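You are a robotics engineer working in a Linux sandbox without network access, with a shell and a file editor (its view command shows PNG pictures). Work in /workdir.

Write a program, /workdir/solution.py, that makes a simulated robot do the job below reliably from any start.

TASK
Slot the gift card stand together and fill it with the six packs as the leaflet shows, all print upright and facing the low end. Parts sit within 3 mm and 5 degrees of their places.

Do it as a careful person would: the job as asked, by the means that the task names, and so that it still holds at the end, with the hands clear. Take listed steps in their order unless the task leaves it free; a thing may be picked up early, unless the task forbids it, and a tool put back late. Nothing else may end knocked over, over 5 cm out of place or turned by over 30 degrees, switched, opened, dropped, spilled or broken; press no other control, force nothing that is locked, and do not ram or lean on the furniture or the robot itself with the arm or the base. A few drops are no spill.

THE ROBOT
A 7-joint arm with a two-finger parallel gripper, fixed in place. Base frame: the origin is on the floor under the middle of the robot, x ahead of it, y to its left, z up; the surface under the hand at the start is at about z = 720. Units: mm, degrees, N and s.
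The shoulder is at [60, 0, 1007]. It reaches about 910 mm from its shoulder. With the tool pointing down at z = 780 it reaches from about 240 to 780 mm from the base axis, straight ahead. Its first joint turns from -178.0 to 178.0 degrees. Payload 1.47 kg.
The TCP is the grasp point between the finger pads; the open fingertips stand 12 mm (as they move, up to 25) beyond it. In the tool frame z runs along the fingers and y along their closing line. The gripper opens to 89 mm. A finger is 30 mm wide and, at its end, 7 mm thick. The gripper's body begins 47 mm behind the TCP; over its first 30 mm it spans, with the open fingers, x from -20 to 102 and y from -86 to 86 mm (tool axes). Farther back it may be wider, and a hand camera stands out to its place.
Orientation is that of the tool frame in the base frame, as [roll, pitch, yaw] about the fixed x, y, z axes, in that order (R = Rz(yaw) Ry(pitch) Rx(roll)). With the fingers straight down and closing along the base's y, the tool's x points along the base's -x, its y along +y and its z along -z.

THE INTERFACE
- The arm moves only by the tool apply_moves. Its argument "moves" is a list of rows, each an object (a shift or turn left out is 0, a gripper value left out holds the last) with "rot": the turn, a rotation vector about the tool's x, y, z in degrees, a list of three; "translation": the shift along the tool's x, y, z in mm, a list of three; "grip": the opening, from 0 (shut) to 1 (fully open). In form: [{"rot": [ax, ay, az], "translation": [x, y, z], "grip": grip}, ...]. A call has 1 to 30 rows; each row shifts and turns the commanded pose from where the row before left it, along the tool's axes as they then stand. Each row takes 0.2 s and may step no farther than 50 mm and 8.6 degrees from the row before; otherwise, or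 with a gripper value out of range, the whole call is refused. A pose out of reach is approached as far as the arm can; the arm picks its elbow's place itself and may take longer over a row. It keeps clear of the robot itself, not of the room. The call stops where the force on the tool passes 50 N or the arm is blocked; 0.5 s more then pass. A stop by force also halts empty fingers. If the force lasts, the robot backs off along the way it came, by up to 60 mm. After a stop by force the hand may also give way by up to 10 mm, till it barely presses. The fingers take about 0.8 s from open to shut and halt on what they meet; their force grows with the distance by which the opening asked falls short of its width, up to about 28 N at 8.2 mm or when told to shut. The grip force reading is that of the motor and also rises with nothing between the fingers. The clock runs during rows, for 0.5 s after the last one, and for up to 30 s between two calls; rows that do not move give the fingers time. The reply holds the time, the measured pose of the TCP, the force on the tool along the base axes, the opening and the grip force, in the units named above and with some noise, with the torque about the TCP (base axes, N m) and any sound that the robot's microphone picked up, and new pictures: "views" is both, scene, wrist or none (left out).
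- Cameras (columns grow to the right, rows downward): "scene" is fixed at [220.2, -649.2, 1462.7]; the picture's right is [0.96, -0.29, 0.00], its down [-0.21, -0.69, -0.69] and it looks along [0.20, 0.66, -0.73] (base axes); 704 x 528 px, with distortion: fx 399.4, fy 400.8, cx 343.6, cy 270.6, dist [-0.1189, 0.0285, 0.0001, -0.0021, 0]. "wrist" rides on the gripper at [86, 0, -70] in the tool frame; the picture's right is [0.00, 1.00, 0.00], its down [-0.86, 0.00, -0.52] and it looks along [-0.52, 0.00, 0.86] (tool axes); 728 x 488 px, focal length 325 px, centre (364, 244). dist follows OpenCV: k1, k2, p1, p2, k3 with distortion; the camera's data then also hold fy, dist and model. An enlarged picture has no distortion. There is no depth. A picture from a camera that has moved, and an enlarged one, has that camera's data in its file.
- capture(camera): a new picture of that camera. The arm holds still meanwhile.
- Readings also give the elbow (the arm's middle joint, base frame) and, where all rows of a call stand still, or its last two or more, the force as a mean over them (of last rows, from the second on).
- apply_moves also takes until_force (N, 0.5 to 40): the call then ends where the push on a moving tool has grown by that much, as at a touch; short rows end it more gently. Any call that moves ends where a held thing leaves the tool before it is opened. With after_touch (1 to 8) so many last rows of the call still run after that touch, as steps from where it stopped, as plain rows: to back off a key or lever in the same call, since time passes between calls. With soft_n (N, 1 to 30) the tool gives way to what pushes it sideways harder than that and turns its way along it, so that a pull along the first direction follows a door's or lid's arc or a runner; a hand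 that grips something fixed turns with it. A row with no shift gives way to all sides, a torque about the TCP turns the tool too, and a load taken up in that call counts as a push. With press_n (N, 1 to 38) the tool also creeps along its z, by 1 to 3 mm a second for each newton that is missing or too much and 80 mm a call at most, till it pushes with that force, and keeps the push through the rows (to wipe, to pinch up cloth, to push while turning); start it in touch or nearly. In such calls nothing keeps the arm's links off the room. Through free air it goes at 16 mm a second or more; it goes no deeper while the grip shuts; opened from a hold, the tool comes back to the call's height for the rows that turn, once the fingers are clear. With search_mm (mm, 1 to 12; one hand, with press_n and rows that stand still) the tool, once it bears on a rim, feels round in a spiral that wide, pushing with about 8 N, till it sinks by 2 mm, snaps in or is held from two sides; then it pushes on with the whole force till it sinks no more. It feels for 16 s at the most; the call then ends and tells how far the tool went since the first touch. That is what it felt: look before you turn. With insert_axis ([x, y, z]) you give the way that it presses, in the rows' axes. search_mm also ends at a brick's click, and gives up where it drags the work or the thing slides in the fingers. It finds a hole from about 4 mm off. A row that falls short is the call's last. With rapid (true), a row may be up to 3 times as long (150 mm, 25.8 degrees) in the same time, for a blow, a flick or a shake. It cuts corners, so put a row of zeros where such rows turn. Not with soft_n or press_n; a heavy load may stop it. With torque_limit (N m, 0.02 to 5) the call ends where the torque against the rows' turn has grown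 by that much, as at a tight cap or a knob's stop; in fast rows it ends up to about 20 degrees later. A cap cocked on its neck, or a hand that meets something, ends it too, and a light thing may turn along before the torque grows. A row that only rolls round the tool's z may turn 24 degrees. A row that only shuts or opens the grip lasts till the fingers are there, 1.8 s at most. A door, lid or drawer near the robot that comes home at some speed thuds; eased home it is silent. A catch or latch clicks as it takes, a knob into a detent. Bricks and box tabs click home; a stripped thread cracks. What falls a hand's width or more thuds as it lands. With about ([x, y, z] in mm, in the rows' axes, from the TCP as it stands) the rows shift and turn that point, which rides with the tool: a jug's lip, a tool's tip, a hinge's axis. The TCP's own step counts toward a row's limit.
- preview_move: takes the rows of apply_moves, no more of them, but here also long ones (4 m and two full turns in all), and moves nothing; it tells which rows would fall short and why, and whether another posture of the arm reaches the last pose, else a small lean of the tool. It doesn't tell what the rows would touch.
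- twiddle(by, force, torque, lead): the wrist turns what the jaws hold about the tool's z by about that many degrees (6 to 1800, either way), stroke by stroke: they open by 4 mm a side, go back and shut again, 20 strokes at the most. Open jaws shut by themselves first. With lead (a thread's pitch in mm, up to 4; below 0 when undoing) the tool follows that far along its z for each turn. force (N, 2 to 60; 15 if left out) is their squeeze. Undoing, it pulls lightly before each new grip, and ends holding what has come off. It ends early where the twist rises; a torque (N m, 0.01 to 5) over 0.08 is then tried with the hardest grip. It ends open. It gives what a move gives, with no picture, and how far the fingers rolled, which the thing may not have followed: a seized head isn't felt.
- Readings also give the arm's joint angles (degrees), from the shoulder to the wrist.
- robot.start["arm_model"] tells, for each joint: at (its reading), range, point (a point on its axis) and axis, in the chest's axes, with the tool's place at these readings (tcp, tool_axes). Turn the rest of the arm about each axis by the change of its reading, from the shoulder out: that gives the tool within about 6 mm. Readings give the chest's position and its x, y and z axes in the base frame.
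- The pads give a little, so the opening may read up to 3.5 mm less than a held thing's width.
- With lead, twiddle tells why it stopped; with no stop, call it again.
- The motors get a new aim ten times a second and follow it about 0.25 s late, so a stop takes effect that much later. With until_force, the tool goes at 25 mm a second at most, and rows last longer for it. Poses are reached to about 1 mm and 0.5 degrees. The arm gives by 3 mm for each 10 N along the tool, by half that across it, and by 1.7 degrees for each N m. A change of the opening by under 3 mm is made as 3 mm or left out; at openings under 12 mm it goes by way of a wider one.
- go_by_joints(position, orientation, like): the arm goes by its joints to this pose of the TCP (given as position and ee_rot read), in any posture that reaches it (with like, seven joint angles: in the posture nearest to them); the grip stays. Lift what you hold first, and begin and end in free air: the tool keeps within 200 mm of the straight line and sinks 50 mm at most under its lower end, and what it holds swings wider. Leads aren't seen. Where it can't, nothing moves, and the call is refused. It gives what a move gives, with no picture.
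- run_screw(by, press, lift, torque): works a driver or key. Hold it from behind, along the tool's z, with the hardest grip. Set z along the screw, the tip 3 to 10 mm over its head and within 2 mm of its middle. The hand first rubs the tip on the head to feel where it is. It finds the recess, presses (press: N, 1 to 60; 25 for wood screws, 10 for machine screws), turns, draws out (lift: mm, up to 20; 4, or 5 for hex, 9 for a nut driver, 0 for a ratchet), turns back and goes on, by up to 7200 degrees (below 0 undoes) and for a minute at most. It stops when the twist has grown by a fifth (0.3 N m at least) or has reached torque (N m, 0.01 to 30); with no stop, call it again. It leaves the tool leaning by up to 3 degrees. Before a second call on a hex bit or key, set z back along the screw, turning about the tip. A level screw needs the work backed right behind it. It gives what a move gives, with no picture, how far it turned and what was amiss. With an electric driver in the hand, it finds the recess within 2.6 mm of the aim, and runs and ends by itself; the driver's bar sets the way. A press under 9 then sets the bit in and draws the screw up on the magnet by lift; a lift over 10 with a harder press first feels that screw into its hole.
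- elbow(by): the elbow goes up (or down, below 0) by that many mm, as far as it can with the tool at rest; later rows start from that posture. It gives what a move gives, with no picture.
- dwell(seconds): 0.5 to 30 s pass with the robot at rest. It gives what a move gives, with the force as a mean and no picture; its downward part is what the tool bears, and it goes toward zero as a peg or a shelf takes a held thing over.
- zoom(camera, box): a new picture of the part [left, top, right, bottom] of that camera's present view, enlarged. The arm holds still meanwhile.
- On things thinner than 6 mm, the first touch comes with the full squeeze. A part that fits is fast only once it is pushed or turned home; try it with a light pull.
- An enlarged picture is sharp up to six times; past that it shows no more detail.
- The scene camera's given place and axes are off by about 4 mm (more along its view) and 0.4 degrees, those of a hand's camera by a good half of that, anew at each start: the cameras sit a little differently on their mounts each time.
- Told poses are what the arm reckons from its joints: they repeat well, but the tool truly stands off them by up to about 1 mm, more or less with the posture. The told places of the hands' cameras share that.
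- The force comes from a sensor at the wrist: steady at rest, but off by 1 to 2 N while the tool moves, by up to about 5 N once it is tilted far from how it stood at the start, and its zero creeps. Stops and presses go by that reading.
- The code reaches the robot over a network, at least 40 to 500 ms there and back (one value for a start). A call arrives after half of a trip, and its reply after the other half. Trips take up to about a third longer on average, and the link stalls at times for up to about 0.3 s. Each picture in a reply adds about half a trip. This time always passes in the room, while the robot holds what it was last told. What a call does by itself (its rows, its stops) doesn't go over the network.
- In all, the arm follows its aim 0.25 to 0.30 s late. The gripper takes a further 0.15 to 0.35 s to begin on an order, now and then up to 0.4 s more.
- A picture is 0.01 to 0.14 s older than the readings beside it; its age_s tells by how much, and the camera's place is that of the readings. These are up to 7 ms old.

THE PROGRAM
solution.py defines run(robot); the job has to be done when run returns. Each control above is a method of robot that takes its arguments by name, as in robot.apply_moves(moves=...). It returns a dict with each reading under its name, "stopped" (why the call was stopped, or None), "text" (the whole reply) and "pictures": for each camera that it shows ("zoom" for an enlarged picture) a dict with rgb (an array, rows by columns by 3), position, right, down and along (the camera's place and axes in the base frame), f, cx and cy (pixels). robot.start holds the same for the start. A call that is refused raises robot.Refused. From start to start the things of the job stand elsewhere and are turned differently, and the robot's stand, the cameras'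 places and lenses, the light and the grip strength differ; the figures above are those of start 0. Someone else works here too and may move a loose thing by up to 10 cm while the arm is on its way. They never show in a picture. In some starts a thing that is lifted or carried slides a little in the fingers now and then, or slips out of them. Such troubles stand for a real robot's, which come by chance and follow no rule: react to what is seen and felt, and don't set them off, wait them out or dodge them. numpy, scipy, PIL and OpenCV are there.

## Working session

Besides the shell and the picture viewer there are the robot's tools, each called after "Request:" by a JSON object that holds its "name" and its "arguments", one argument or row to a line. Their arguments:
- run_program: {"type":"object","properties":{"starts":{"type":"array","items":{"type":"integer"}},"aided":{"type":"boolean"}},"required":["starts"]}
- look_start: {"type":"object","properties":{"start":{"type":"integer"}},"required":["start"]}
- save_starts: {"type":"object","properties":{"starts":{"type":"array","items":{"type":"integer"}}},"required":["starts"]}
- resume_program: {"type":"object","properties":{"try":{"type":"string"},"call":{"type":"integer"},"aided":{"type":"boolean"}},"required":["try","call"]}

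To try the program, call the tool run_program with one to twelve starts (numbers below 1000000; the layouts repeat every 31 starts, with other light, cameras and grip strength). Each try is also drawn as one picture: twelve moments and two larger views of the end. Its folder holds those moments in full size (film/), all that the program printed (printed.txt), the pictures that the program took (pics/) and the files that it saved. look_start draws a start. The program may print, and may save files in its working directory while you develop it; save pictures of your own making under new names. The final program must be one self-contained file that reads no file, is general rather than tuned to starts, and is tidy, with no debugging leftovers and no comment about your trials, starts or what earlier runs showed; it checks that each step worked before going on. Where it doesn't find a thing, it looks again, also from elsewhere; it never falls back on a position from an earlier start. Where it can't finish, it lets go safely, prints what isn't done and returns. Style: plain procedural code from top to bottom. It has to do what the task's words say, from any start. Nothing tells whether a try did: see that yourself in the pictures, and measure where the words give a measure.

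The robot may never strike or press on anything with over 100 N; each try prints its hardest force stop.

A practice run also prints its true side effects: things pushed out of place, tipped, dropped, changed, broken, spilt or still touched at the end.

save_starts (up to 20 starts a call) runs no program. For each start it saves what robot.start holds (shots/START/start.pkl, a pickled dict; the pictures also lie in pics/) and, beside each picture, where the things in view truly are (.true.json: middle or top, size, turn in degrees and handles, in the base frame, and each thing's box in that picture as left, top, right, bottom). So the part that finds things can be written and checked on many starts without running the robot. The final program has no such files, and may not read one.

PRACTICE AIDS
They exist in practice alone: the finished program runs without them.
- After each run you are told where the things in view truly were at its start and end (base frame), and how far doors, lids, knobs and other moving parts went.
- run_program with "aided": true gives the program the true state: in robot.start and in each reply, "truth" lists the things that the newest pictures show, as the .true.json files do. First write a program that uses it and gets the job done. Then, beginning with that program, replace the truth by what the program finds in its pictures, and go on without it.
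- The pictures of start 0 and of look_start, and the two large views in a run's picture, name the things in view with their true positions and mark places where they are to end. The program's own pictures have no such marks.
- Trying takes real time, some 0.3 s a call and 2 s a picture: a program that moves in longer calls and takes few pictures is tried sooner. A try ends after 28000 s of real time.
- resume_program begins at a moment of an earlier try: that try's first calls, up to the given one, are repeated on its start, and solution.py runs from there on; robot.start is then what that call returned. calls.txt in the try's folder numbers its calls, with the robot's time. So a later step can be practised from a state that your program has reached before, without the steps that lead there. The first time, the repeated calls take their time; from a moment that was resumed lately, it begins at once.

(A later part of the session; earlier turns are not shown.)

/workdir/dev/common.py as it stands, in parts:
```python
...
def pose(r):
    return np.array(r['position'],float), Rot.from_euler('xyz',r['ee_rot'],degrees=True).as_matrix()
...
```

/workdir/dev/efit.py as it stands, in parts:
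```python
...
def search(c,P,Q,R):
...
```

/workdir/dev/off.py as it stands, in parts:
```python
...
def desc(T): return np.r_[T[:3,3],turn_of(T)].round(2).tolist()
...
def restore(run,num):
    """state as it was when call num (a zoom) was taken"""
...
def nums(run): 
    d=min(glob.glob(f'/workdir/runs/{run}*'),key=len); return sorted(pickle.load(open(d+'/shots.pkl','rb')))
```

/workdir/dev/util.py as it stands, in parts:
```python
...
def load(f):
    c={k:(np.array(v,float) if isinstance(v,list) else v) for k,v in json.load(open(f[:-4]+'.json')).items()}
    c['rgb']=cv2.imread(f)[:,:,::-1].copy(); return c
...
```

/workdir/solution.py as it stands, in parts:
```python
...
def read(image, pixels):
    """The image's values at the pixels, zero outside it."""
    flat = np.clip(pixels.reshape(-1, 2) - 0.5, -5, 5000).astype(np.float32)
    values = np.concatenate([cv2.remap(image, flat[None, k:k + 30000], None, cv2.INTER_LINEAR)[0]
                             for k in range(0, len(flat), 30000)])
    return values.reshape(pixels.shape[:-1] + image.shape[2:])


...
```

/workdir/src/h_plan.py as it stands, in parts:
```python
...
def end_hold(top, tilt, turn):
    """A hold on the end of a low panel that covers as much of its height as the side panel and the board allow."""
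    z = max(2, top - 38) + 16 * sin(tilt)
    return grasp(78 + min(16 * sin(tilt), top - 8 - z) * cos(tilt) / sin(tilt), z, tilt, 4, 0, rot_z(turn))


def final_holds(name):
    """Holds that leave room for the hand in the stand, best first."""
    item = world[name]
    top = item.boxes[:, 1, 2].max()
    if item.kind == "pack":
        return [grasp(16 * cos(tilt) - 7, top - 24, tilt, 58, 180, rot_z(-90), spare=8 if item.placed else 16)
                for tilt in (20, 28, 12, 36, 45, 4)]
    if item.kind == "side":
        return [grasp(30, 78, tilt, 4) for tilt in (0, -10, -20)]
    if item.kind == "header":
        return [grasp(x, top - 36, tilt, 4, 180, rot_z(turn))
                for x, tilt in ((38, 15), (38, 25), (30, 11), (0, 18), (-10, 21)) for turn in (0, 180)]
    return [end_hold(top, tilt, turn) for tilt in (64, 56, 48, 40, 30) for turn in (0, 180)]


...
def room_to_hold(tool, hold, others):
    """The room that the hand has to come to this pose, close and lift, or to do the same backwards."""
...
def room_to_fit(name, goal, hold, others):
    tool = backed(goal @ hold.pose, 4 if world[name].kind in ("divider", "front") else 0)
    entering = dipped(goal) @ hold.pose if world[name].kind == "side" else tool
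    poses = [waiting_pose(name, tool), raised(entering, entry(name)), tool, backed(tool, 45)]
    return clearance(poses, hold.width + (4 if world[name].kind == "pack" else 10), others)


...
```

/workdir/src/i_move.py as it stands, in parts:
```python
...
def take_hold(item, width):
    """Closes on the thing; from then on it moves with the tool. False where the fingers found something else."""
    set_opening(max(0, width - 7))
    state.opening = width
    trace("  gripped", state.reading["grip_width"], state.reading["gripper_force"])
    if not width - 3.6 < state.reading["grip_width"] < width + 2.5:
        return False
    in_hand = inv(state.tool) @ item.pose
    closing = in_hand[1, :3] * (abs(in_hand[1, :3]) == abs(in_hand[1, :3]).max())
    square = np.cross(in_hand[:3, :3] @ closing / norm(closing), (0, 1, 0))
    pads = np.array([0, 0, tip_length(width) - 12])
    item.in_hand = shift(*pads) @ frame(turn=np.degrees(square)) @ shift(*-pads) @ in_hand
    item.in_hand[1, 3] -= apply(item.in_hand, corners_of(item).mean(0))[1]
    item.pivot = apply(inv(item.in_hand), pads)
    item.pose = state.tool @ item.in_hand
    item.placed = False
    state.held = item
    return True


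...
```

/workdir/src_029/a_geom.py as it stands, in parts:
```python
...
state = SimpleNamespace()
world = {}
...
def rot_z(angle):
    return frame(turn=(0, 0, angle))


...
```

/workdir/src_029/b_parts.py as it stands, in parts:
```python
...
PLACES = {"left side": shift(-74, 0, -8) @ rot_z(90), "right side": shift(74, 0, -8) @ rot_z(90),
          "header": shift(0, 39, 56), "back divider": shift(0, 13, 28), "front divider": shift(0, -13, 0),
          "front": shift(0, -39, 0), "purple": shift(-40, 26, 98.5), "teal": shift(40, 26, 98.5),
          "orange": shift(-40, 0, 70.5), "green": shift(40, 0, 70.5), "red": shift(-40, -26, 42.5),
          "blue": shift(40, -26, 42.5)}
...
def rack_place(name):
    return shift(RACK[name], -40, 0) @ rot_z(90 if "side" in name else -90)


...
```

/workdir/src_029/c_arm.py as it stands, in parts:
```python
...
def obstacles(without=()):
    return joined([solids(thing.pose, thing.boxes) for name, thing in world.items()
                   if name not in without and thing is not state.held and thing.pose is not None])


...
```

```bash
cd /workdir/dev; cat > p2.py <<'EOF'
"""room for each end hold of the low panels at recorded moments"""
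from off import *
import re
for run in sys.argv[1:]:
    d=f'../runs/{run}'; ks=nums(run); done=set()
    for l in open(d+'/log.txt'):
        m=re.search(r'#(\d+) PART (front divider|front) w4 z\[(.*?),.*plumb(\d+)',l)
        if m and m[2] not in done and m[4]!='64':
            done.add(m[2])
            n=int(m[1]); restore(run,[k for k in ks if k>n][0]); state.held=None; name=m[2]
            world[name].pose=world['board'].pose@rack_place(name); world[name].tried=[]
            others=obstacles([name]); place=world['base'].pose@PLACES[name]
            print(run,name,m[4],'base',desc(world['base'].pose),'board',desc(world['board'].pose))
            for tilt in (64,60,56,52,48,40,30):
                out=[]
                for turn in (0,180):
                    h=end_hold(world[name].boxes[:,1,2].max(),tilt,turn)
                    out.append(f"hold {room_to_hold(world[name].pose@h.taking,h,others):.1f} fit "+'/'.join(f"{room_to_fit(name,g,h,others):.1f}" for g in (place,place@rot_z(180))))
                print('   ',tilt,' | '.join(out))
EOF
python3 p2.py 029_start97 035_start99 029_start102 029_start103; cd ..; grep -n -A14 "PART front w4" runs/029_start97/log.txt | head -50;  grep -n -A14 "PART front w4" runs/035_start99/log.txt | head -40
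```

```text
029_start97 front 48 base [412.93, 379.17, 745.7, -0.07, 0.14, -45.37] board [412.79, 378.6, 729.62, -0.0, 0.0, -45.15]
    64 hold -inf fit 1.7/-39.4 | hold -19.3 fit -39.4/1.7
    60 hold -inf fit 1.7/-36.4 | hold -12.8 fit -36.4/1.7
    56 hold 1.8 fit 2.2/-31.7 | hold -5.0 fit -31.7/2.2
    52 hold 1.7 fit 2.5/-27.1 | hold -inf fit -27.1/2.5
    48 hold 1.7 fit 2.4/-22.7 | hold -inf fit -22.7/2.4
    40 hold 1.7 fit 2.1/-14.5 | hold -inf fit -14.5/2.1
    30 hold -inf fit 1.7/-5.1 | hold -inf fit -5.1/1.7
035_start99 front divider 40 base [553.3, 307.37, 745.28, -0.04, 0.06, -45.39] board [553.15, 307.09, 729.58, 0.0, 0.0, -45.11]
    64 hold 19.4 fit -inf/-18.6 | hold -9.9 fit -18.6/-inf
    60 hold 19.4 fit -inf/-13.7 | hold -2.9 fit -13.7/-inf
    56 hold 19.4 fit -inf/-8.9 | hold -inf fit -8.9/-inf
    52 hold 19.4 fit -inf/-5.6 | hold -inf fit -5.6/-inf
    48 hold 19.4 fit -inf/-3.9 | hold -inf fit -3.9/-inf
    40 hold 19.4 fit 2.6/-0.1 | hold -inf fit -0.1/2.6
    30 hold 19.4 fit 2.6/2.7 | hold -inf fit 2.7/2.6
035_start99 front 48 base [553.28, 307.38, 745.57, -0.04, 0.06, -45.47] board [553.15, 307.09, 729.58, 0.0, 0.0, -45.11]
    64 hold 1.8 fit -inf/-35.1 | hold -9.4 fit -35.1/-inf
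    60 hold 1.8 fit -inf/-34.3 | hold -2.8 fit -34.3/-inf
    56 hold 1.8 fit -inf/-31.7 | hold -inf fit -31.7/-inf
    52 hold 1.7 fit 2.3/-27.1 | hold -inf fit -27.1/2.3
    48 hold 1.7 fit 2.2/-22.7 | hold -inf fit -22.7/2.2
    40 hold 1.7 fit 1.8/-18.6 | hold -inf fit -18.6/1.8
    30 hold 1.6 fit 1.6/-16.5 | hold -inf fit -16.5/1.6
029_start102 front divider 40 base [556.23, 305.98, 745.96, -0.06, -0.05, -45.19] board [555.79, 305.65, 730.34, 0.0, -0.07, -45.06]
    64 hold 19.4 fit -inf/-20.9 | hold -20.6 fit -20.9/-inf
    60 hold 19.4 fit -inf/-18.2 | hold -13.6 fit -18.2/-inf
    56 hold 19.4 fit -inf/-15.6 | hold -5.2 fit -15.6/-inf
    52 hold 19.4 fit -inf/-13.1 | hold -inf fit -13.1/-inf
    48 hold 19.4 fit -inf/-10.7 | hold -inf fit -10.7/-inf
    40 hold 19.3 fit 2.7/-6.0 | hold -inf fit -6.0/2.7
    30 hold 19.3 fit 2.1/-0.1 | hold -inf fit -0.1/2.1
029_start102 front 48 base [555.82, 306.52, 746.16, -0.06, -0.04, -45.23] board [555.79, 305.65, 730.34, 0.0, -0.07, -45.06]
    64 hold 1.8 fit -inf/-23.6 | hold -18.5 fit -23.6/-inf
    60 hold 1.8 fit -inf/-24.6 | hold -11.9 fit -24.6/-inf
    56 hold 1.8 fit -inf/-25.5 | hold -4.1 fit -25.5/-inf
    52 hold 1.7 fit -inf/-26.5 | hold -inf fit -26.5/-inf
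    48 hold 1.7 fit 1.9/-23.0 | hold -inf fit -23.0/1.9
    40 hold 1.7 fit 1.6/-16.0 | hold -inf fit -16.0/1.6
    30 hold 1.6 fit 1.6/-6.9 | hold -inf fit -6.9/1.6
029_start103 front divider 40 base [589.01, 272.93, 745.03, -0.07, 0.05, -44.9] board [588.67, 272.93, 729.51, -0.04, 0.03, -44.87]
    64 hold 19.1 fit -inf/-16.6 | hold -22.0 fit -16.6/-inf
    60 hold 19.1 fit -inf/-13.4 | hold -15.1 fit -13.4/-inf
    56 hold 19.1 fit -inf/-10.0 | hold -6.7 fit -10.0/-inf
    52 hold 19.1 fit -inf/-6.7 | hold -inf fit -6.7/-inf
    48 hold 19.1 fit -inf/-3.6 | hold -inf fit -3.6/-inf
    40 hold 19.1 fit -inf/1.6 | hold -inf fit 1.6/-inf
    30 hold 19.1 fit 2.1/1.6 | hold -inf fit 1.6/2.1
029_start103 front 30 base [589.1, 272.71, 745.53, -0.07, 0.04, -44.9] board [588.67, 272.93, 729.51, -0.04, 0.03, -44.87]
    64 hold 1.8 fit -inf/-29.7 | hold -19.7 fit -29.7/-inf
    60 hold 1.8 fit -inf/-25.5 | hold -13.2 fit -25.5/-inf
    56 hold 1.8 fit -inf/-21.6 | hold -5.4 fit -21.6/-inf
    52 hold 1.7 fit -inf/-17.5 | hold -inf fit -17.5/-inf
    48 hold 1.7 fit -inf/-16.3 | hold -inf fit -16.3/-inf
    40 hold 1.7 fit -inf/-14.2 | hold -inf fit -14.2/-inf
    30 hold 1.6 fit 2.0/-5.5 | hold -inf fit -5.5/2.0
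176: 510.4 #288 PART front w4 z[-0.74, 0.0, -0.67] cam[-0.7, 0.0, 0.7] plumb48
177- 522.3 #294   standoff 0.75 [-0.3, 0.6, 0.1] [-0.0, -0.0, 0.1]
178- 529.2 #297   gripped 4.00 25.80
179-       #298 apply_moves: stopped in row 8: the held thing left the tool; the commanded pose is now the measured one
180- 531.6 #298   NO ROUTE True
181- 531.6 #298   NO ROUTE True
182- 531.6 #298   NO ROUTE True
183- 531.6 #298   NO ROUTE True
184- 531.6 #298   NO ROUTE True
185- 531.6 #298   NO ROUTE True
186- 531.6 #298   NO ROUTE False
187- 531.6 #298   NO ROUTE True
188- 531.6 #298   NO ROUTE True
189- 531.6 #298   NO ROUTE True
190- 531.6 #298   NO ROUTE True
--
206: 582.1 #329 PART front w4 z[-0.74, 0.0, -0.67] cam[-0.7, 0.0, 0.7] plumb48
207- 598.3 #335   standoff 0.83 [-0.7, 0.4, 0.1] [-0.2, -0.0, 0.2]
208- 605.1 #338   gripped 4.00 25.90
209- 615.3 #346   droop [60, 60] [0 1.39 0.81] [1.93 -0.46] 0.00
210- 615.3 #346   drooped [1.93 -0.46]
211- 615.3 #346   base 0.72 [-0.2, -1.9, 0.2] [-0.0, 0.0, -0.0]
212- 619.3 #350   droop [60, 60] [0 0.4 1.03] [-0.38 0.63] 0.00
213- 619.3 #350   drooped [-0.38 0.63]
214- 619.3 #350   base 0.82 [0.8, 1.2, 0.1] [0.0, 0.0, -0.0]
215- 623.7 #352   hover e[-0.5, -0.1, 0.3] r[0.2, 0.2, -0.1] F[1.3, 0.6, 0.1] T[-0.07, 0.1, 0.07] w4.0 
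216- 628.2 #353   down 0 e[0.2, 0.2, 0.5] r[-0.2, -0.1, -0.1] F[1.6, 0.6, 1.3] T[-0.04, 0.14, 0.05] w4.0 
217- 628.2 #356   droop [60, 60] [0 0.84 0.99] [0.6 0.19] 0.00
218- 628.2 #356   drooped [0.6 0.19]
219- 628.2 #356   above 0.45
220- 630.5 #357   released F[1.5, 0.6, 0.9] T[-0.06, 0.11, 0.06] w13.9 
132: 451.0 #250 PART front w4 z[-0.74, 0.0, -0.67] cam[-0.7, 0.0, 0.7] plumb48
133- 462.0 #256   standoff 0.88 [-0.2, 0.5, 0.1] [-0.3, 0.0, 0.2]
134- 469.3 #259   gripped 3.80 21.50
135-       #260 apply_moves: stopped in row 8: the held thing left the tool; the commanded pose is now the measured one
136- 471.5 #260   NO ROUTE True
137- 471.5 #260   NO ROUTE True
138- 471.5 #260   NO ROUTE True
139- 471.5 #260   NO ROUTE True
140- 471.5 #260   NO ROUTE True
141- 471.5 #260   NO ROUTE True
142- 471.5 #260   NO ROUTE False
143- 471.5 #260   NO ROUTE True
144- 471.5 #260   NO ROUTE True
145- 471.5 #260   NO ROUTE True
146- 471.5 #260   NO ROUTE True
--
163: 522.8 #291 PART front w4 z[-0.74, 0.0, -0.67] cam[-0.7, 0.0, 0.7] plumb48
164- 538.6 #297   standoff 0.87 [-0.3, 0.5, 0.1] [-0.3, 0.0, 0.1]
165- 546.0 #300   gripped 3.80 21.70
166- 556.9 #308   droop [60, 60] [0 0.53 0.45] [0.58 -0.05] 0.00
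167- 556.9 #308   drooped [0.58 -0.05]
168- 556.9 #308   base 0.68 [-0.2, -1.9, 0.1] [-0.0, 0.0, 0.2]
169- 561.5 #312   droop [60, 60] [0 -4.63 -7.34] [-1.27 -2.53] 0.00
170- 561.5 #312   drooped [-1.27 -2.53]
171- 561.5 #312   base 0.83 [0.7, 0.8, 0.0] [0.0, 0.0, -0.1]
172- 566.6 #314   hover e[0.6, -0.1, -0.0] r[0.0, -0.1, -0.1] F[2.1, -2.2, -2.6] T[0.23, 0.49, -0.26] w3.8 
173- 571.2 #315   down 0 e[-0.0, -0.3, 0.7] r[0.0, 0.2, -0.0] F[2.6, -2.3, -1.6] T[0.22, 0.69, -0.27] w3.8 
174- 571.2 #318   droop [60, 60] [0 0.65 0.74] [0.49 0.12] 0.00
175- 571.2 #318   drooped [0.49 0.12]
176- 571.2 #318   above 1.47
177- 574.2 #319   released F[2.2, -2.1, -2.4] T[0.22, 0.54, -0.27] w14.1 
```

```bash
cd /workdir; for f in runs/02[0-9]*/log.txt runs/035*/log.txt; do grep -B3 "held thing left" $f | grep -v "^--" | cut -c1-110 | sed "s|^|$(basename $(dirname $f)) |"; done | head -120
```

```text
020_start10  331.8 #151 PART front w4 z[-0.5, 0.0, -0.87] cam[-0.9, 0.0, 0.5] plumb30
020_start10  340.2 #154   standoff 0.92 [0.1, 0.1, 0.0] [0.1, -0.0, -0.0]
020_start10  347.1 #157   gripped 4.00 25.50
020_start10        #158 apply_moves: stopped in row 6: the held thing left the tool; the commanded pose is now the measure
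020_start10  650.3 #281   standoff 0.86 [-1.0, 1.5, -0.4] [0.3, -0.2, -0.1]
020_start10  650.3 #281 print green [nan nan nan nan] 0 False
020_start10  658.2 #284   gripped 18.00 23.70
020_start10        #287 apply_moves: stopped in row 14: the held thing left the tool; the commanded pose is now the measur
020_start10  750.7 #315   standoff 0.88 [0.1, -1.2, 0.1] [0.3, -0.0, 0.2]
020_start10  750.7 #315 print green [nan nan 0 0] 0 False
020_start10  758.5 #318   gripped 58.00 21.50
020_start10        #320 apply_moves: stopped in row 18: the held thing left the tool; the commanded pose is now the measur
020_start10 1019.6 #420   standoff 0.92 [0.1, 2.7, -0.6] [0.1, -0.0, 0.2]
020_start10 1019.6 #420 print blue [1 0.23 nan nan] 0 True
020_start10 1027.4 #423   gripped 58.00 22.10
020_start10        #425 apply_moves: heard: thud | stopped in row 6: the held thing left the tool; the commanded pose is n
020_start13  410.3 #201   standoff 0.85 [-0.5, 1.1, -0.4] [-0.4, 0.0, -0.2]
020_start13  410.3 #201 print teal [1 0.28 nan nan] 0 True
020_start13  417.5 #204   gripped 58.00 19.50
020_start13        #206 apply_moves: heard: thud | stopped in row 16: the held thing left the tool; the commanded pose is 
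020_start13  625.4 #288   standoff 0.92 [0.1, 0.8, -0.5] [0.0, -0.0, -0.7]
020_start13  625.4 #288 print teal [1 0.23 nan nan] 0 True
020_start13  632.4 #291   gripped 58.00 19.50
020_start13        #293 apply_moves: heard: thud | stopped in row 11: the held thing left the tool; the commanded pose is 
020_start13  836.4 #383   standoff 0.85 [-0.1, 0.5, 0.3] [0.4, 0.1, 0.2]
020_start13  836.4 #383 print green [nan nan nan nan] 0 False
020_start13  843.4 #386   gripped 17.90 19.40
020_start13        #388 apply_moves: stopped in row 7: the held thing left the tool; the commanded pose is now the measure
020_start13 1081.5 #486   standoff 0.89 [-1.0, 1.1, -0.7] [0.0, -0.0, -0.0]
020_start13 1081.5 #486 print blue [1 0.31 nan nan] 0 True
020_start13 1088.7 #489   gripped 58.00 19.20
020_start13        #490 apply_moves: stopped in row 8: the held thing left the tool; the commanded pose is now the measure
020_start24  135.2 #46   standoff 0.86 [-0.9, 0.5, -1.7] [0.5, 0.1, 0.3]
020_start24  135.2 #46 print blue [nan nan 0 0] 0 False
020_start24  143.6 #49   gripped 58.00 22.00
020_start24        #52 apply_moves: stopped in row 14: the held thing left the tool; the commanded pose is now the measure
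020_start24  807.2 #321   standoff 0.81 [0.3, 1.1, -0.8] [0.1, 0.0, -0.0]
020_start24  807.2 #321 print red [1 0.22 nan nan] 0 True
020_start24  815.6 #324   gripped 58.00 22.30
020_start24        #325 apply_moves: stopped in row 9: the held thing left the tool; the commanded pose is now the measure
020_start9  761.3 #334   standoff 0.83 [-0.4, 1.3, -0.7] [-0.3, -0.1, 0.2]
020_start9  761.3 #334 print red [1 0.22 nan nan] 0 True
020_start9  768.8 #337   gripped 58.10 16.40
020_start9        #339 apply_moves: stopped in row 28: the held thing left the tool; the commanded pose is now the measur
020_start9  943.9 #412   standoff 0.90 [0.3, -0.2, -0.3] [0.2, 0.0, 0.0]
020_start9  943.9 #412 print blue [1 0.24 nan nan] 0 True
020_start9  951.4 #415   gripped 58.10 16.70
020_start9        #417 apply_moves: stopped in row 4: the held thing left the tool; the commanded pose is now the measure
022_start4  526.3 #234 ASIDE teal w18 z[0.0, 0.0, -1.0] cam[-1.0, 0.0, -0.0] plumb0 [260.0, -120.0, 42.5] [0.0, -0.0, -0.
022_start4        #236 apply_moves: out of reach, approached as far as the arm can: row 1 (row 1: joint 6 at its end (1 i
022_start4        #238 apply_moves: out of reach, approached as far as the arm can: row 3 (row 3: joint 6 at its end (1 i
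022_start4        #240 apply_moves: stopped in row 4: the held thing left the tool; the commanded pose is now the measure
023_start1  526.8 #244   standoff 0.89 [0.2, -0.3, 0.2] [1.0, -0.1, 0.1]
023_start1  526.8 #244 print purple [1 0.42 nan nan] 0 True
023_start1  534.5 #247   gripped 58.10 19.30
023_start1        #249 apply_moves: stopped in row 4: the held thing left the tool; the commanded pose is now the measure
023_start24  102.6 #33   standoff 0.76 [-0.8, -2.9, -0.2] [0.9, 0.3, 9.7]
023_start24  102.6 #33 print teal [nan nan nan nan] 0 True
023_start24  110.9 #36   gripped 17.90 23.50
023_start24        #38 apply_moves: heard: thud | stopped in row 9: the held thing left the tool; the commanded pose is no
023_start24  194.2 #66   standoff 0.89 [-0.6, -0.2, -1.6] [0.6, 0.1, 0.1]
023_start24  194.2 #66 print blue [nan nan 0 0] 0 False
023_start24  202.6 #69   gripped 58.00 21.60
023_start24        #71 apply_moves: stopped in row 5: the held thing left the tool; the commanded pose is now the measured
024_start1  750.8 #425   standoff 0.89 [-0.8, 1.1, -1.8] [0.5, 0.1, -0.2]
024_start1  750.8 #425 print blue [nan nan 0 0] 0 False
024_start1  757.8 #428   gripped 58.10 19.50
024_start1        #431 go_by_joints: stopped: the held thing left the tool; the commanded pose is now the measured one
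024_start24  689.2 #345   standoff 0.83 [0.2, 1.6, 0.1] [-0.3, -0.4, -0.4]
024_start24  689.2 #345 print green [1 0.21 nan nan] 0 True
024_start24  697.5 #348   gripped 58.00 22.50
024_start24        #350 apply_moves: heard: thud | stopped in row 10: the held thing left the tool; the commanded pose is 
025_start15  740.5 #443 print red [nan nan nan nan] 0 False
025_start15  747.7 #446   gripped 18.00 27.30
025_start15  758.8 #451   hold 0.85 [-1.6, -0.2, -0.5] [-0.1, 0.3, 0.2]
025_start15        #452 apply_moves: stopped in row 3: the held thing left the tool; the commanded pose is now the measure
025_start28  688.5 #335   standoff 0.86 [-0.6, -1.9, -1.0] [-0.0, -0.2, 0.1]
025_start28  688.5 #335 print green [nan nan 0 0] 1 True
025_start28  697.2 #338   gripped 58.10 24.50
025_start28        #343 apply_moves: stopped in row 12: the held thing left the tool; the commanded pose is now the measur
026_start38  626.0 #358   standoff 0.92 [-0.1, 2.3, -2.3] [-0.4, -0.2, 0.1]
026_start38  626.0 #358 print teal [1 0.27 nan nan] 0 True
026_start38  633.7 #361   gripped 57.90 27.30
026_start38        #364 go_by_joints: heard: thud | stopped: the held thing left the tool; the commanded pose is now the m
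026_start49  876.9 #482   standoff 0.83 [-1.1, 0.6, -0.0] [-0.0, 0.2, 0.6]
026_start49  876.9 #482 print red [nan nan nan nan] 0 True
026_start49  884.7 #485   gripped 18.00 23.30
026_start49        #490 apply_moves: stopped in row 13: the held thing left the tool; the commanded pose is now the measur
027_start52  760.2 #412   standoff 0.74 [0.2, 1.3, -0.8] [0.1, 0.0, -0.1]
027_start52  760.2 #412 print orange [1 0.49 nan nan] 0 True
027_start52  768.2 #415   gripped 58.00 16.50
027_start52        #417 apply_moves: heard: thud | stopped in row 13: the held thing left the tool; the commanded pose is 
027_start62  838.4 #447   standoff 0.84 [1.1, 1.9, 0.1] [-0.6, -0.4, 0.5]
027_start62  838.4 #447 print blue [1 0.21 nan nan] 0 True
027_start62  846.4 #450   gripped 58.00 26.90
027_start62        #453 go_by_joints: heard: thud | stopped: the held thing left the tool; the commanded pose is now the m
027_start62  916.8 #489   standoff 0.94 [0.5, -0.2, 1.1] [0.1, -0.1, 0.3]
027_start62  916.8 #489 print blue [1 0.23 nan nan] 0 True
027_start62  924.8 #492   gripped 58.00 27.30
027_start62        #497 apply_moves: stopped in row 12: the held thing left the tool; the commanded pose is now the measur
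027_start65  704.8 #398   standoff 0.87 [-0.4, 1.0, -0.4] [-0.4, 0.3, 0.4]
027_start65  704.8 #398 print blue [1 0.27 nan nan] 0 True
027_start65  712.3 #401   gripped 58.00 26.90
027_start65        #404 go_by_joints: heard: thud | stopped: the held thing left the tool; the commanded pose is now the m
027_start75  689.8 #404   standoff 0.87 [-0.6, 2.4, -0.6] [-0.1, -0.1, 0.1]
027_start75  689.8 #404 print blue [1 0.35 nan nan] 0 True
027_start75  697.2 #407   gripped 58.00 22.50
027_start75        #410 go_by_joints: heard: thud | stopped: the held thing left the tool; the commanded pose is now the m
027_start75  806.0 #465   standoff 0.90 [1.6, 2.3, -0.7] [0.0, 0.1, 0.1]
027_start75  806.0 #465 print blue [1 0.21 nan nan] 0 True
027_start75  813.1 #468   gripped 58.00 21.60
027_start75        #471 go_by_joints: heard: thud | stopped: the held thing left the tool; the commanded pose is now the m
028_start72  510.8 #295   droop [60, 57] [0 1.1 0.4] [1.68 -0.5] 0.00
028_start72  510.8 #295   drooped [1.68 -0.5]
028_start72  510.8 #295   base 0.69 [1.0, 0.8, 0.0] [-0.0, -0.0, 0.0]
028_start72        #301 apply_moves: heard: thud | stopped in row 13: the held thing left the tool; the commanded pose is 
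028_start82  756.5 #400 PART front w4 z[-0.88, 0.0, -0.47] cam[-0.5, 0.0, 0.9] plumb62
028_start82  766.4 #406   standoff 0.86 [0.3, -1.6, -0.1] [-0.6, -0.0, -0.1]
028_start82  774.3 #409   gripped 4.00 25.60
028_start82        #412 go_by_joints: heard: thud | stopped: the held thing left the tool; the commanded pose is now the m
```

```bash
cd /workdir; python3 - <<'EOF'
import pickle
for run,ns in (('029_start97',(297,298,338,339)),('035_start99',(259,260,300,301))):
    arm,calls=pickle.load(open(f'runs/{run}/calls.pkl','rb'))
    for c in calls:
        if c['n'] in ns: print(run,c['n'],len(c['args'].get('moves',[])),c['text'].replace('\n',' | ')[:420])
EOF
ls runs/029_start97 runs/029_start97/film
```

```text
029_start97 297 2 t: 529.2 | position: [465.2, 117.2, 759.9] | ee_rot: [-179.1, -47.8, 44.0] | contact_force: [0.8, -0.9, 0.0] | mean force: [0.43, -0.84, -0.01] | ft_torque: [0.04, 0.04, 0.09] | grip_width: 4.0 | gripper_force: 25.8 | joint angles: [9.9, 12.8, -2.2, 149.3, 127.8, 35.3, -159.6] | elbow: [175.1, 18.2, 1281.3] | joints allow a turn about the tool's z of: [360.0, -10.0] | chest position: [0.1, 0.0, 1007.0] | chest axes: 
029_start97 298 8 t: 531.6 | position: [465.2, 117.8, 794.4] | ee_rot: [-179.0, -47.8, 44.0] | contact_force: [0.0, -0.8, 0.2] | ft_torque: [0.07, 0.03, 0.07] | grip_width: 0.0 | gripper_force: 22.5 | joint angles: [10.2, 5.5, -1.4, 151.1, 122.3, 31.5, -152.0] | elbow: [139.0, 12.9, 1294.1] | joints allow a turn about the tool's z of: [330.0, -20.0] | chest position: [0.1, 0.0, 1007.0] | chest axes: [[1.0, 0.0, 0.0], [0.0, 1.0, 0.0], 
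029_start97 338 2 t: 605.1 | position: [461.9, 114.0, 760.7] | ee_rot: [-179.7, -47.9, 44.6] | contact_force: [0.1, -0.3, -0.2] | mean force: [0.15, -0.3, -0.05] | ft_torque: [0.04, 0.0, 0.03] | grip_width: 4.0 | gripper_force: 25.9 | joint angles: [8.1, 12.3, -1.0, 150.1, 127.8, 35.4, -160.7] | elbow: [173.0, 15.0, 1282.1] | joints allow a turn about the tool's z of: [360.0, -10.0] | chest position: [0.1, 0.0, 1007.0] | chest axes: [
029_start97 339 9 t: 607.6 | position: [462.0, 114.0, 796.1] | ee_rot: [-179.7, -47.8, 44.6] | contact_force: [0.4, -0.5, -0.5] | ft_torque: [0.06, 0.05, 0.07] | grip_width: 4.0 | gripper_force: 26.1 | joint angles: [8.5, 4.6, -0.1, 151.9, 122.1, 31.5, -152.6] | elbow: [135.0, 11.0, 1294.7] | joints allow a turn about the tool's z of: [330.0, -20.0] | chest position: [0.1, 0.0, 1007.0] | chest axes: [[1.0, 0.0, 0.0], [0.0, 1.0, 0.0], 
035_start99 259 2 t: 469.3 | position: [606.8, 45.5, 760.3] | ee_rot: [179.4, -48.0, 45.2] | contact_force: [0.7, 0.4, -0.4] | mean force: [0.56, 0.45, -0.54] | ft_torque: [0.01, 0.04, 0.01] | grip_width: 3.8 | gripper_force: 21.5 | joint angles: [-4.2, 28.7, 1.3, 123.8, 103.9, 33.8, -143.7] | elbow: [246.0, -13.0, 1239.1] | joints allow a turn about the tool's z of: [320.0, -30.0] | chest position: [0.0, -0.0, 1007.2] | chest axes: [
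035_start99 260 9 t: 471.5 | position: [606.4, 44.4, 795.0] | ee_rot: [179.4, -48.0, 45.3] | contact_force: [0.6, 0.6, -0.4] | ft_torque: [-0.02, 0.04, -0.02] | grip_width: 0.0 | gripper_force: 19.8 | joint angles: [-4.0, 23.2, 1.1, 125.8, 99.0, 33.2, -137.6] | elbow: [224.0, -9.9, 1256.0] | joints allow a turn about the tool's z of: [310.0, -30.0] | chest position: [0.0, -0.0, 1007.2] | chest axes: [[1.0, 0.0, 0.0001], [0.0, 1.0, 0.0
035_start99 300 2 t: 546.0 | position: [606.1, 46.0, 760.4] | ee_rot: [-180.0, -47.8, 44.8] | contact_force: [0.4, 0.4, -0.5] | mean force: [0.5, 0.46, -0.61] | ft_torque: [0.02, -0.01, 0.0] | grip_width: 3.8 | gripper_force: 21.7 | joint angles: [-4.2, 28.6, 1.3, 123.9, 103.3, 33.9, -143.0] | elbow: [246.1, -12.8, 1238.8] | joints allow a turn about the tool's z of: [320.0, -30.0] | chest position: [0.0, -0.0, 1007.2] | chest axes: [
035_start99 301 9 t: 548.6 | position: [606.2, 45.9, 795.1] | ee_rot: [-180.0, -47.8, 44.8] | contact_force: [0.2, 0.5, -1.1] | ft_torque: [0.02, -0.02, -0.03] | grip_width: 3.8 | gripper_force: 21.6 | joint angles: [-3.9, 23.2, 1.2, 125.8, 98.4, 33.2, -136.7] | elbow: [222.9, -10.0, 1256.0] | joints allow a turn about the tool's z of: [310.0, -40.0] | chest position: [0.0, -0.0, 1007.2] | chest axes: [[1.0, 0.0, 0.0], [0.0, 1.0, 0.0]
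runs/029_start97:
calls.pkl
calls.txt
film
film.png
log.txt
pics
printed.txt
shots.pkl
solution.py

runs/029_start97/film:
00_0s.png
01_36s.png
02_92s.png
03_145s.png
04_206s.png
05_305s.png
06_425s.png
07_592s.png
08_810s.png
09_954s.png
10_1117s.png
11_1280s.png
```

```bash
cd /workdir; python3 - <<'EOF'
import glob,re,os
for f in sorted(glob.glob('runs/02[6-9]_*/log.txt')+glob.glob('runs/035*/log.txt')):
    out=[];cur=None
    for l in open(f):
        m=re.search(r'(PART|ASIDE) (.*?) (w\d+|None).*?(plumb\d+)?$',l.strip())
        if m: cur=m[2]+(':'+m[4][5:] if m[4] else '')
        m=re.search(r'drooped \[(.*?) (.*?)\]',l)
        if m and (abs(float(m[1]))>4 or abs(float(m[2]))>4): out.append(f"{cur} dz{float(m[1]):.0f} r{float(m[2]):.0f}")
        m=re.search(r'rim \d+ \[(.*?) (.*?) (.*?)\]',l)
        if m and (abs(float(m[2]))>4): out.append(f"{cur} dz{float(m[2]):.0f}")
        m=re.search(r'hold [\d.]+ \[(.*?), (.*?), (.*?)\]',l)
        if m and (abs(float(m[3]))>4) and not (out and out[-1].startswith(cur)): out.append(f"{cur} dz{float(m[3]):.0f}")
        if 'held thing left' in l: out.append(f"{cur} OUT")
    if out: print(f.split('/')[1],'; '.join(out)[:330])
EOF
```

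```text
026_start34 purple:20 dz-5; green:20 dz-5
026_start38 teal OUT; green:20 dz-5
026_start49 red OUT
026_start52 header:15 dz-7
027_start52 left side:0 dz5; orange:12 OUT; red:12 dz-6; blue dz-6
027_start62 right side:0 dz-27; orange:20 dz-4; blue:21 OUT; blue OUT
027_start65 red:12 dz-6; blue:12 OUT
027_start72 right side:0 dz5
027_start75 blue dz-5; blue:12 OUT; blue:12 OUT; blue:37 dz-5
028_start23 left side:0 dz4; front divider:55 dz-13 r-2
028_start52 orange dz5
028_start69 left side:0 dz-7
028_start72 left side:0 dz5; right side:0 dz5; front divider:48 OUT; front:40 dz-4 r-6; front:40 dz6 r-4
028_start82 left side:0 dz5; header:15 dz-6; header:15 dz6; front:62 OUT
029_start103 header:11 dz4; front divider:40 dz-17 r-7; front divider:40 dz-4 r2; orange:20 dz-6; blue dz-4; blue:12 dz-5
029_start104 left side:0 dz6
029_start105 purple:12 OUT; purple OUT; purple OUT; purple OUT
029_start107 back divider:56 dz4 r-2
029_start82 back divider:64 dz0 r-5; purple:20 dz-4
029_start94 left side:0 dz6; back divider:64 dz1 r-6; purple:20 dz-7; teal:20 OUT
029_start95 left side:0 dz5; front:64 dz-0 r-6; purple:20 dz-5; blue dz-7
029_start97 left side:0 dz-6; right side:0 dz5; front:48 OUT; purple:21 dz-17; red:12 OUT; red:12 OUT
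035_start108 left side:0 dz-7; orange:20 OUT; orange:20 OUT; green OUT; red OUT
035_start109 purple dz-10
035_start110 teal dz-6
035_start93 back divider:64 dz-0 r-4; teal:20 OUT; teal OUT; teal OUT; orange:20 dz-6; red OUT; red:12 dz-7; blue:54 dz-6
035_start96 teal dz-10; red:12 dz-6
035_start99 right side:0 dz-7; front:48 OUT; orange:20 dz-6; green dz-13; green OUT; green:12 OUT; red OUT; red OUT; blue:20 OUT
```

```bash
cd /workdir; cp -r src src_035; python3 - <<'EOF'
import re
def sub(f,a,b):
    s=open(f).read(); assert s.count(a)==1,(f,a,s.count(a)); open(f,'w').write(s.replace(a,b))
sub('src/i_move.py','''    if not width - 3.6 < state.reading["grip_width"] < width + 2.5:''','''    if not width - 3.6 < state.reading["grip_width"] < width + (4.5 if item.kind == "pack" else 2.5):''')
sub('src/h_plan.py','for tilt in (64, 56, 48, 40, 30) for turn','for tilt in (64, 60, 56, 52, 48, 44, 40, 30) for turn')
EOF
cat > dev/final.py <<'EOF'
"""builds the final solution.py: the parts without the trace lines"""
import glob,re
parts=[]
for f in sorted(glob.glob('/workdir/src/[a-w]_*.py')):
    lines=[l for l in open(f).read().split('\n') if not re.match(r'\s*trace\(',l)]
    parts.append('\n'.join(lines).strip('\n'))
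open('/workdir/solution.py','w').write('\n\n\n'.join(parts)+'\n')
EOF
python3 dev/final.py; python3 -m pyflakes solution.py; python3 -m pycodestyle --max-line-length=120 solution.py 2>&1 | head -30; awk 'length>120{print FILENAME":"FNR": "$0}' src/[a-w]_*.py | grep -v "trace("; wc solution.py; grep -n trace solution.py
```

```text
python3.13: No module named pycodestyle
src/d_vision.py:131:     stiffness = 1 / np.concatenate([np.broadcast_to(s, 6) for s in [spread] * len(items) + [mount_spread]]).clip(1e-4) ** 2
src/d_vision.py:203:         refine([item], views, np.maximum(ranges / 2, slack), [r for r in (13, 9, 6, 4, 3) if r <= 2 * blur + 1] + [2, 2])
src/h_plan.py:46:                 holds.append(grasp(across, (half - 23.5) * z + share * half, tilt, width, camera_turn, axes, roll, spare))
src/i_move.py:68:     """Stands the held thing at the goal and lets go. Where it lands on a holder's rim, it tries a little to the side."""
src/i_move.py:97:         top = max(apply(part.pose, corners_of(part))[:, 2].max() for part in world.values() if part.placed or part is base)
src/i_move.py:121:         loads.append(np.array([state.reading["contact_force"][2], state.tool[:3, 1] @ state.reading["ft_torque"] / 0.07]))
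src/i_move.py:146:     """Checks the hold and the base, and for the header that the side panels, which nothing braces yet, stand upright."""
src/i_move.py:258:     """Takes the part to where put leaves it. Failing that, it puts it back, or looks for it where it has slipped out."""
src/j_run.py:19:     return item.kind == "pack" and not item.placed and len(item.tried) < 8 and move_aside(name, plan_aside(name, (), True))
src/j_run.py:41:     """The first part that is not yet in the stand, or not well enough. One that was stuck gets a last turn at the end."""
 1769 10612 81866 solution.py
python3.13: No module named pyflakes
```

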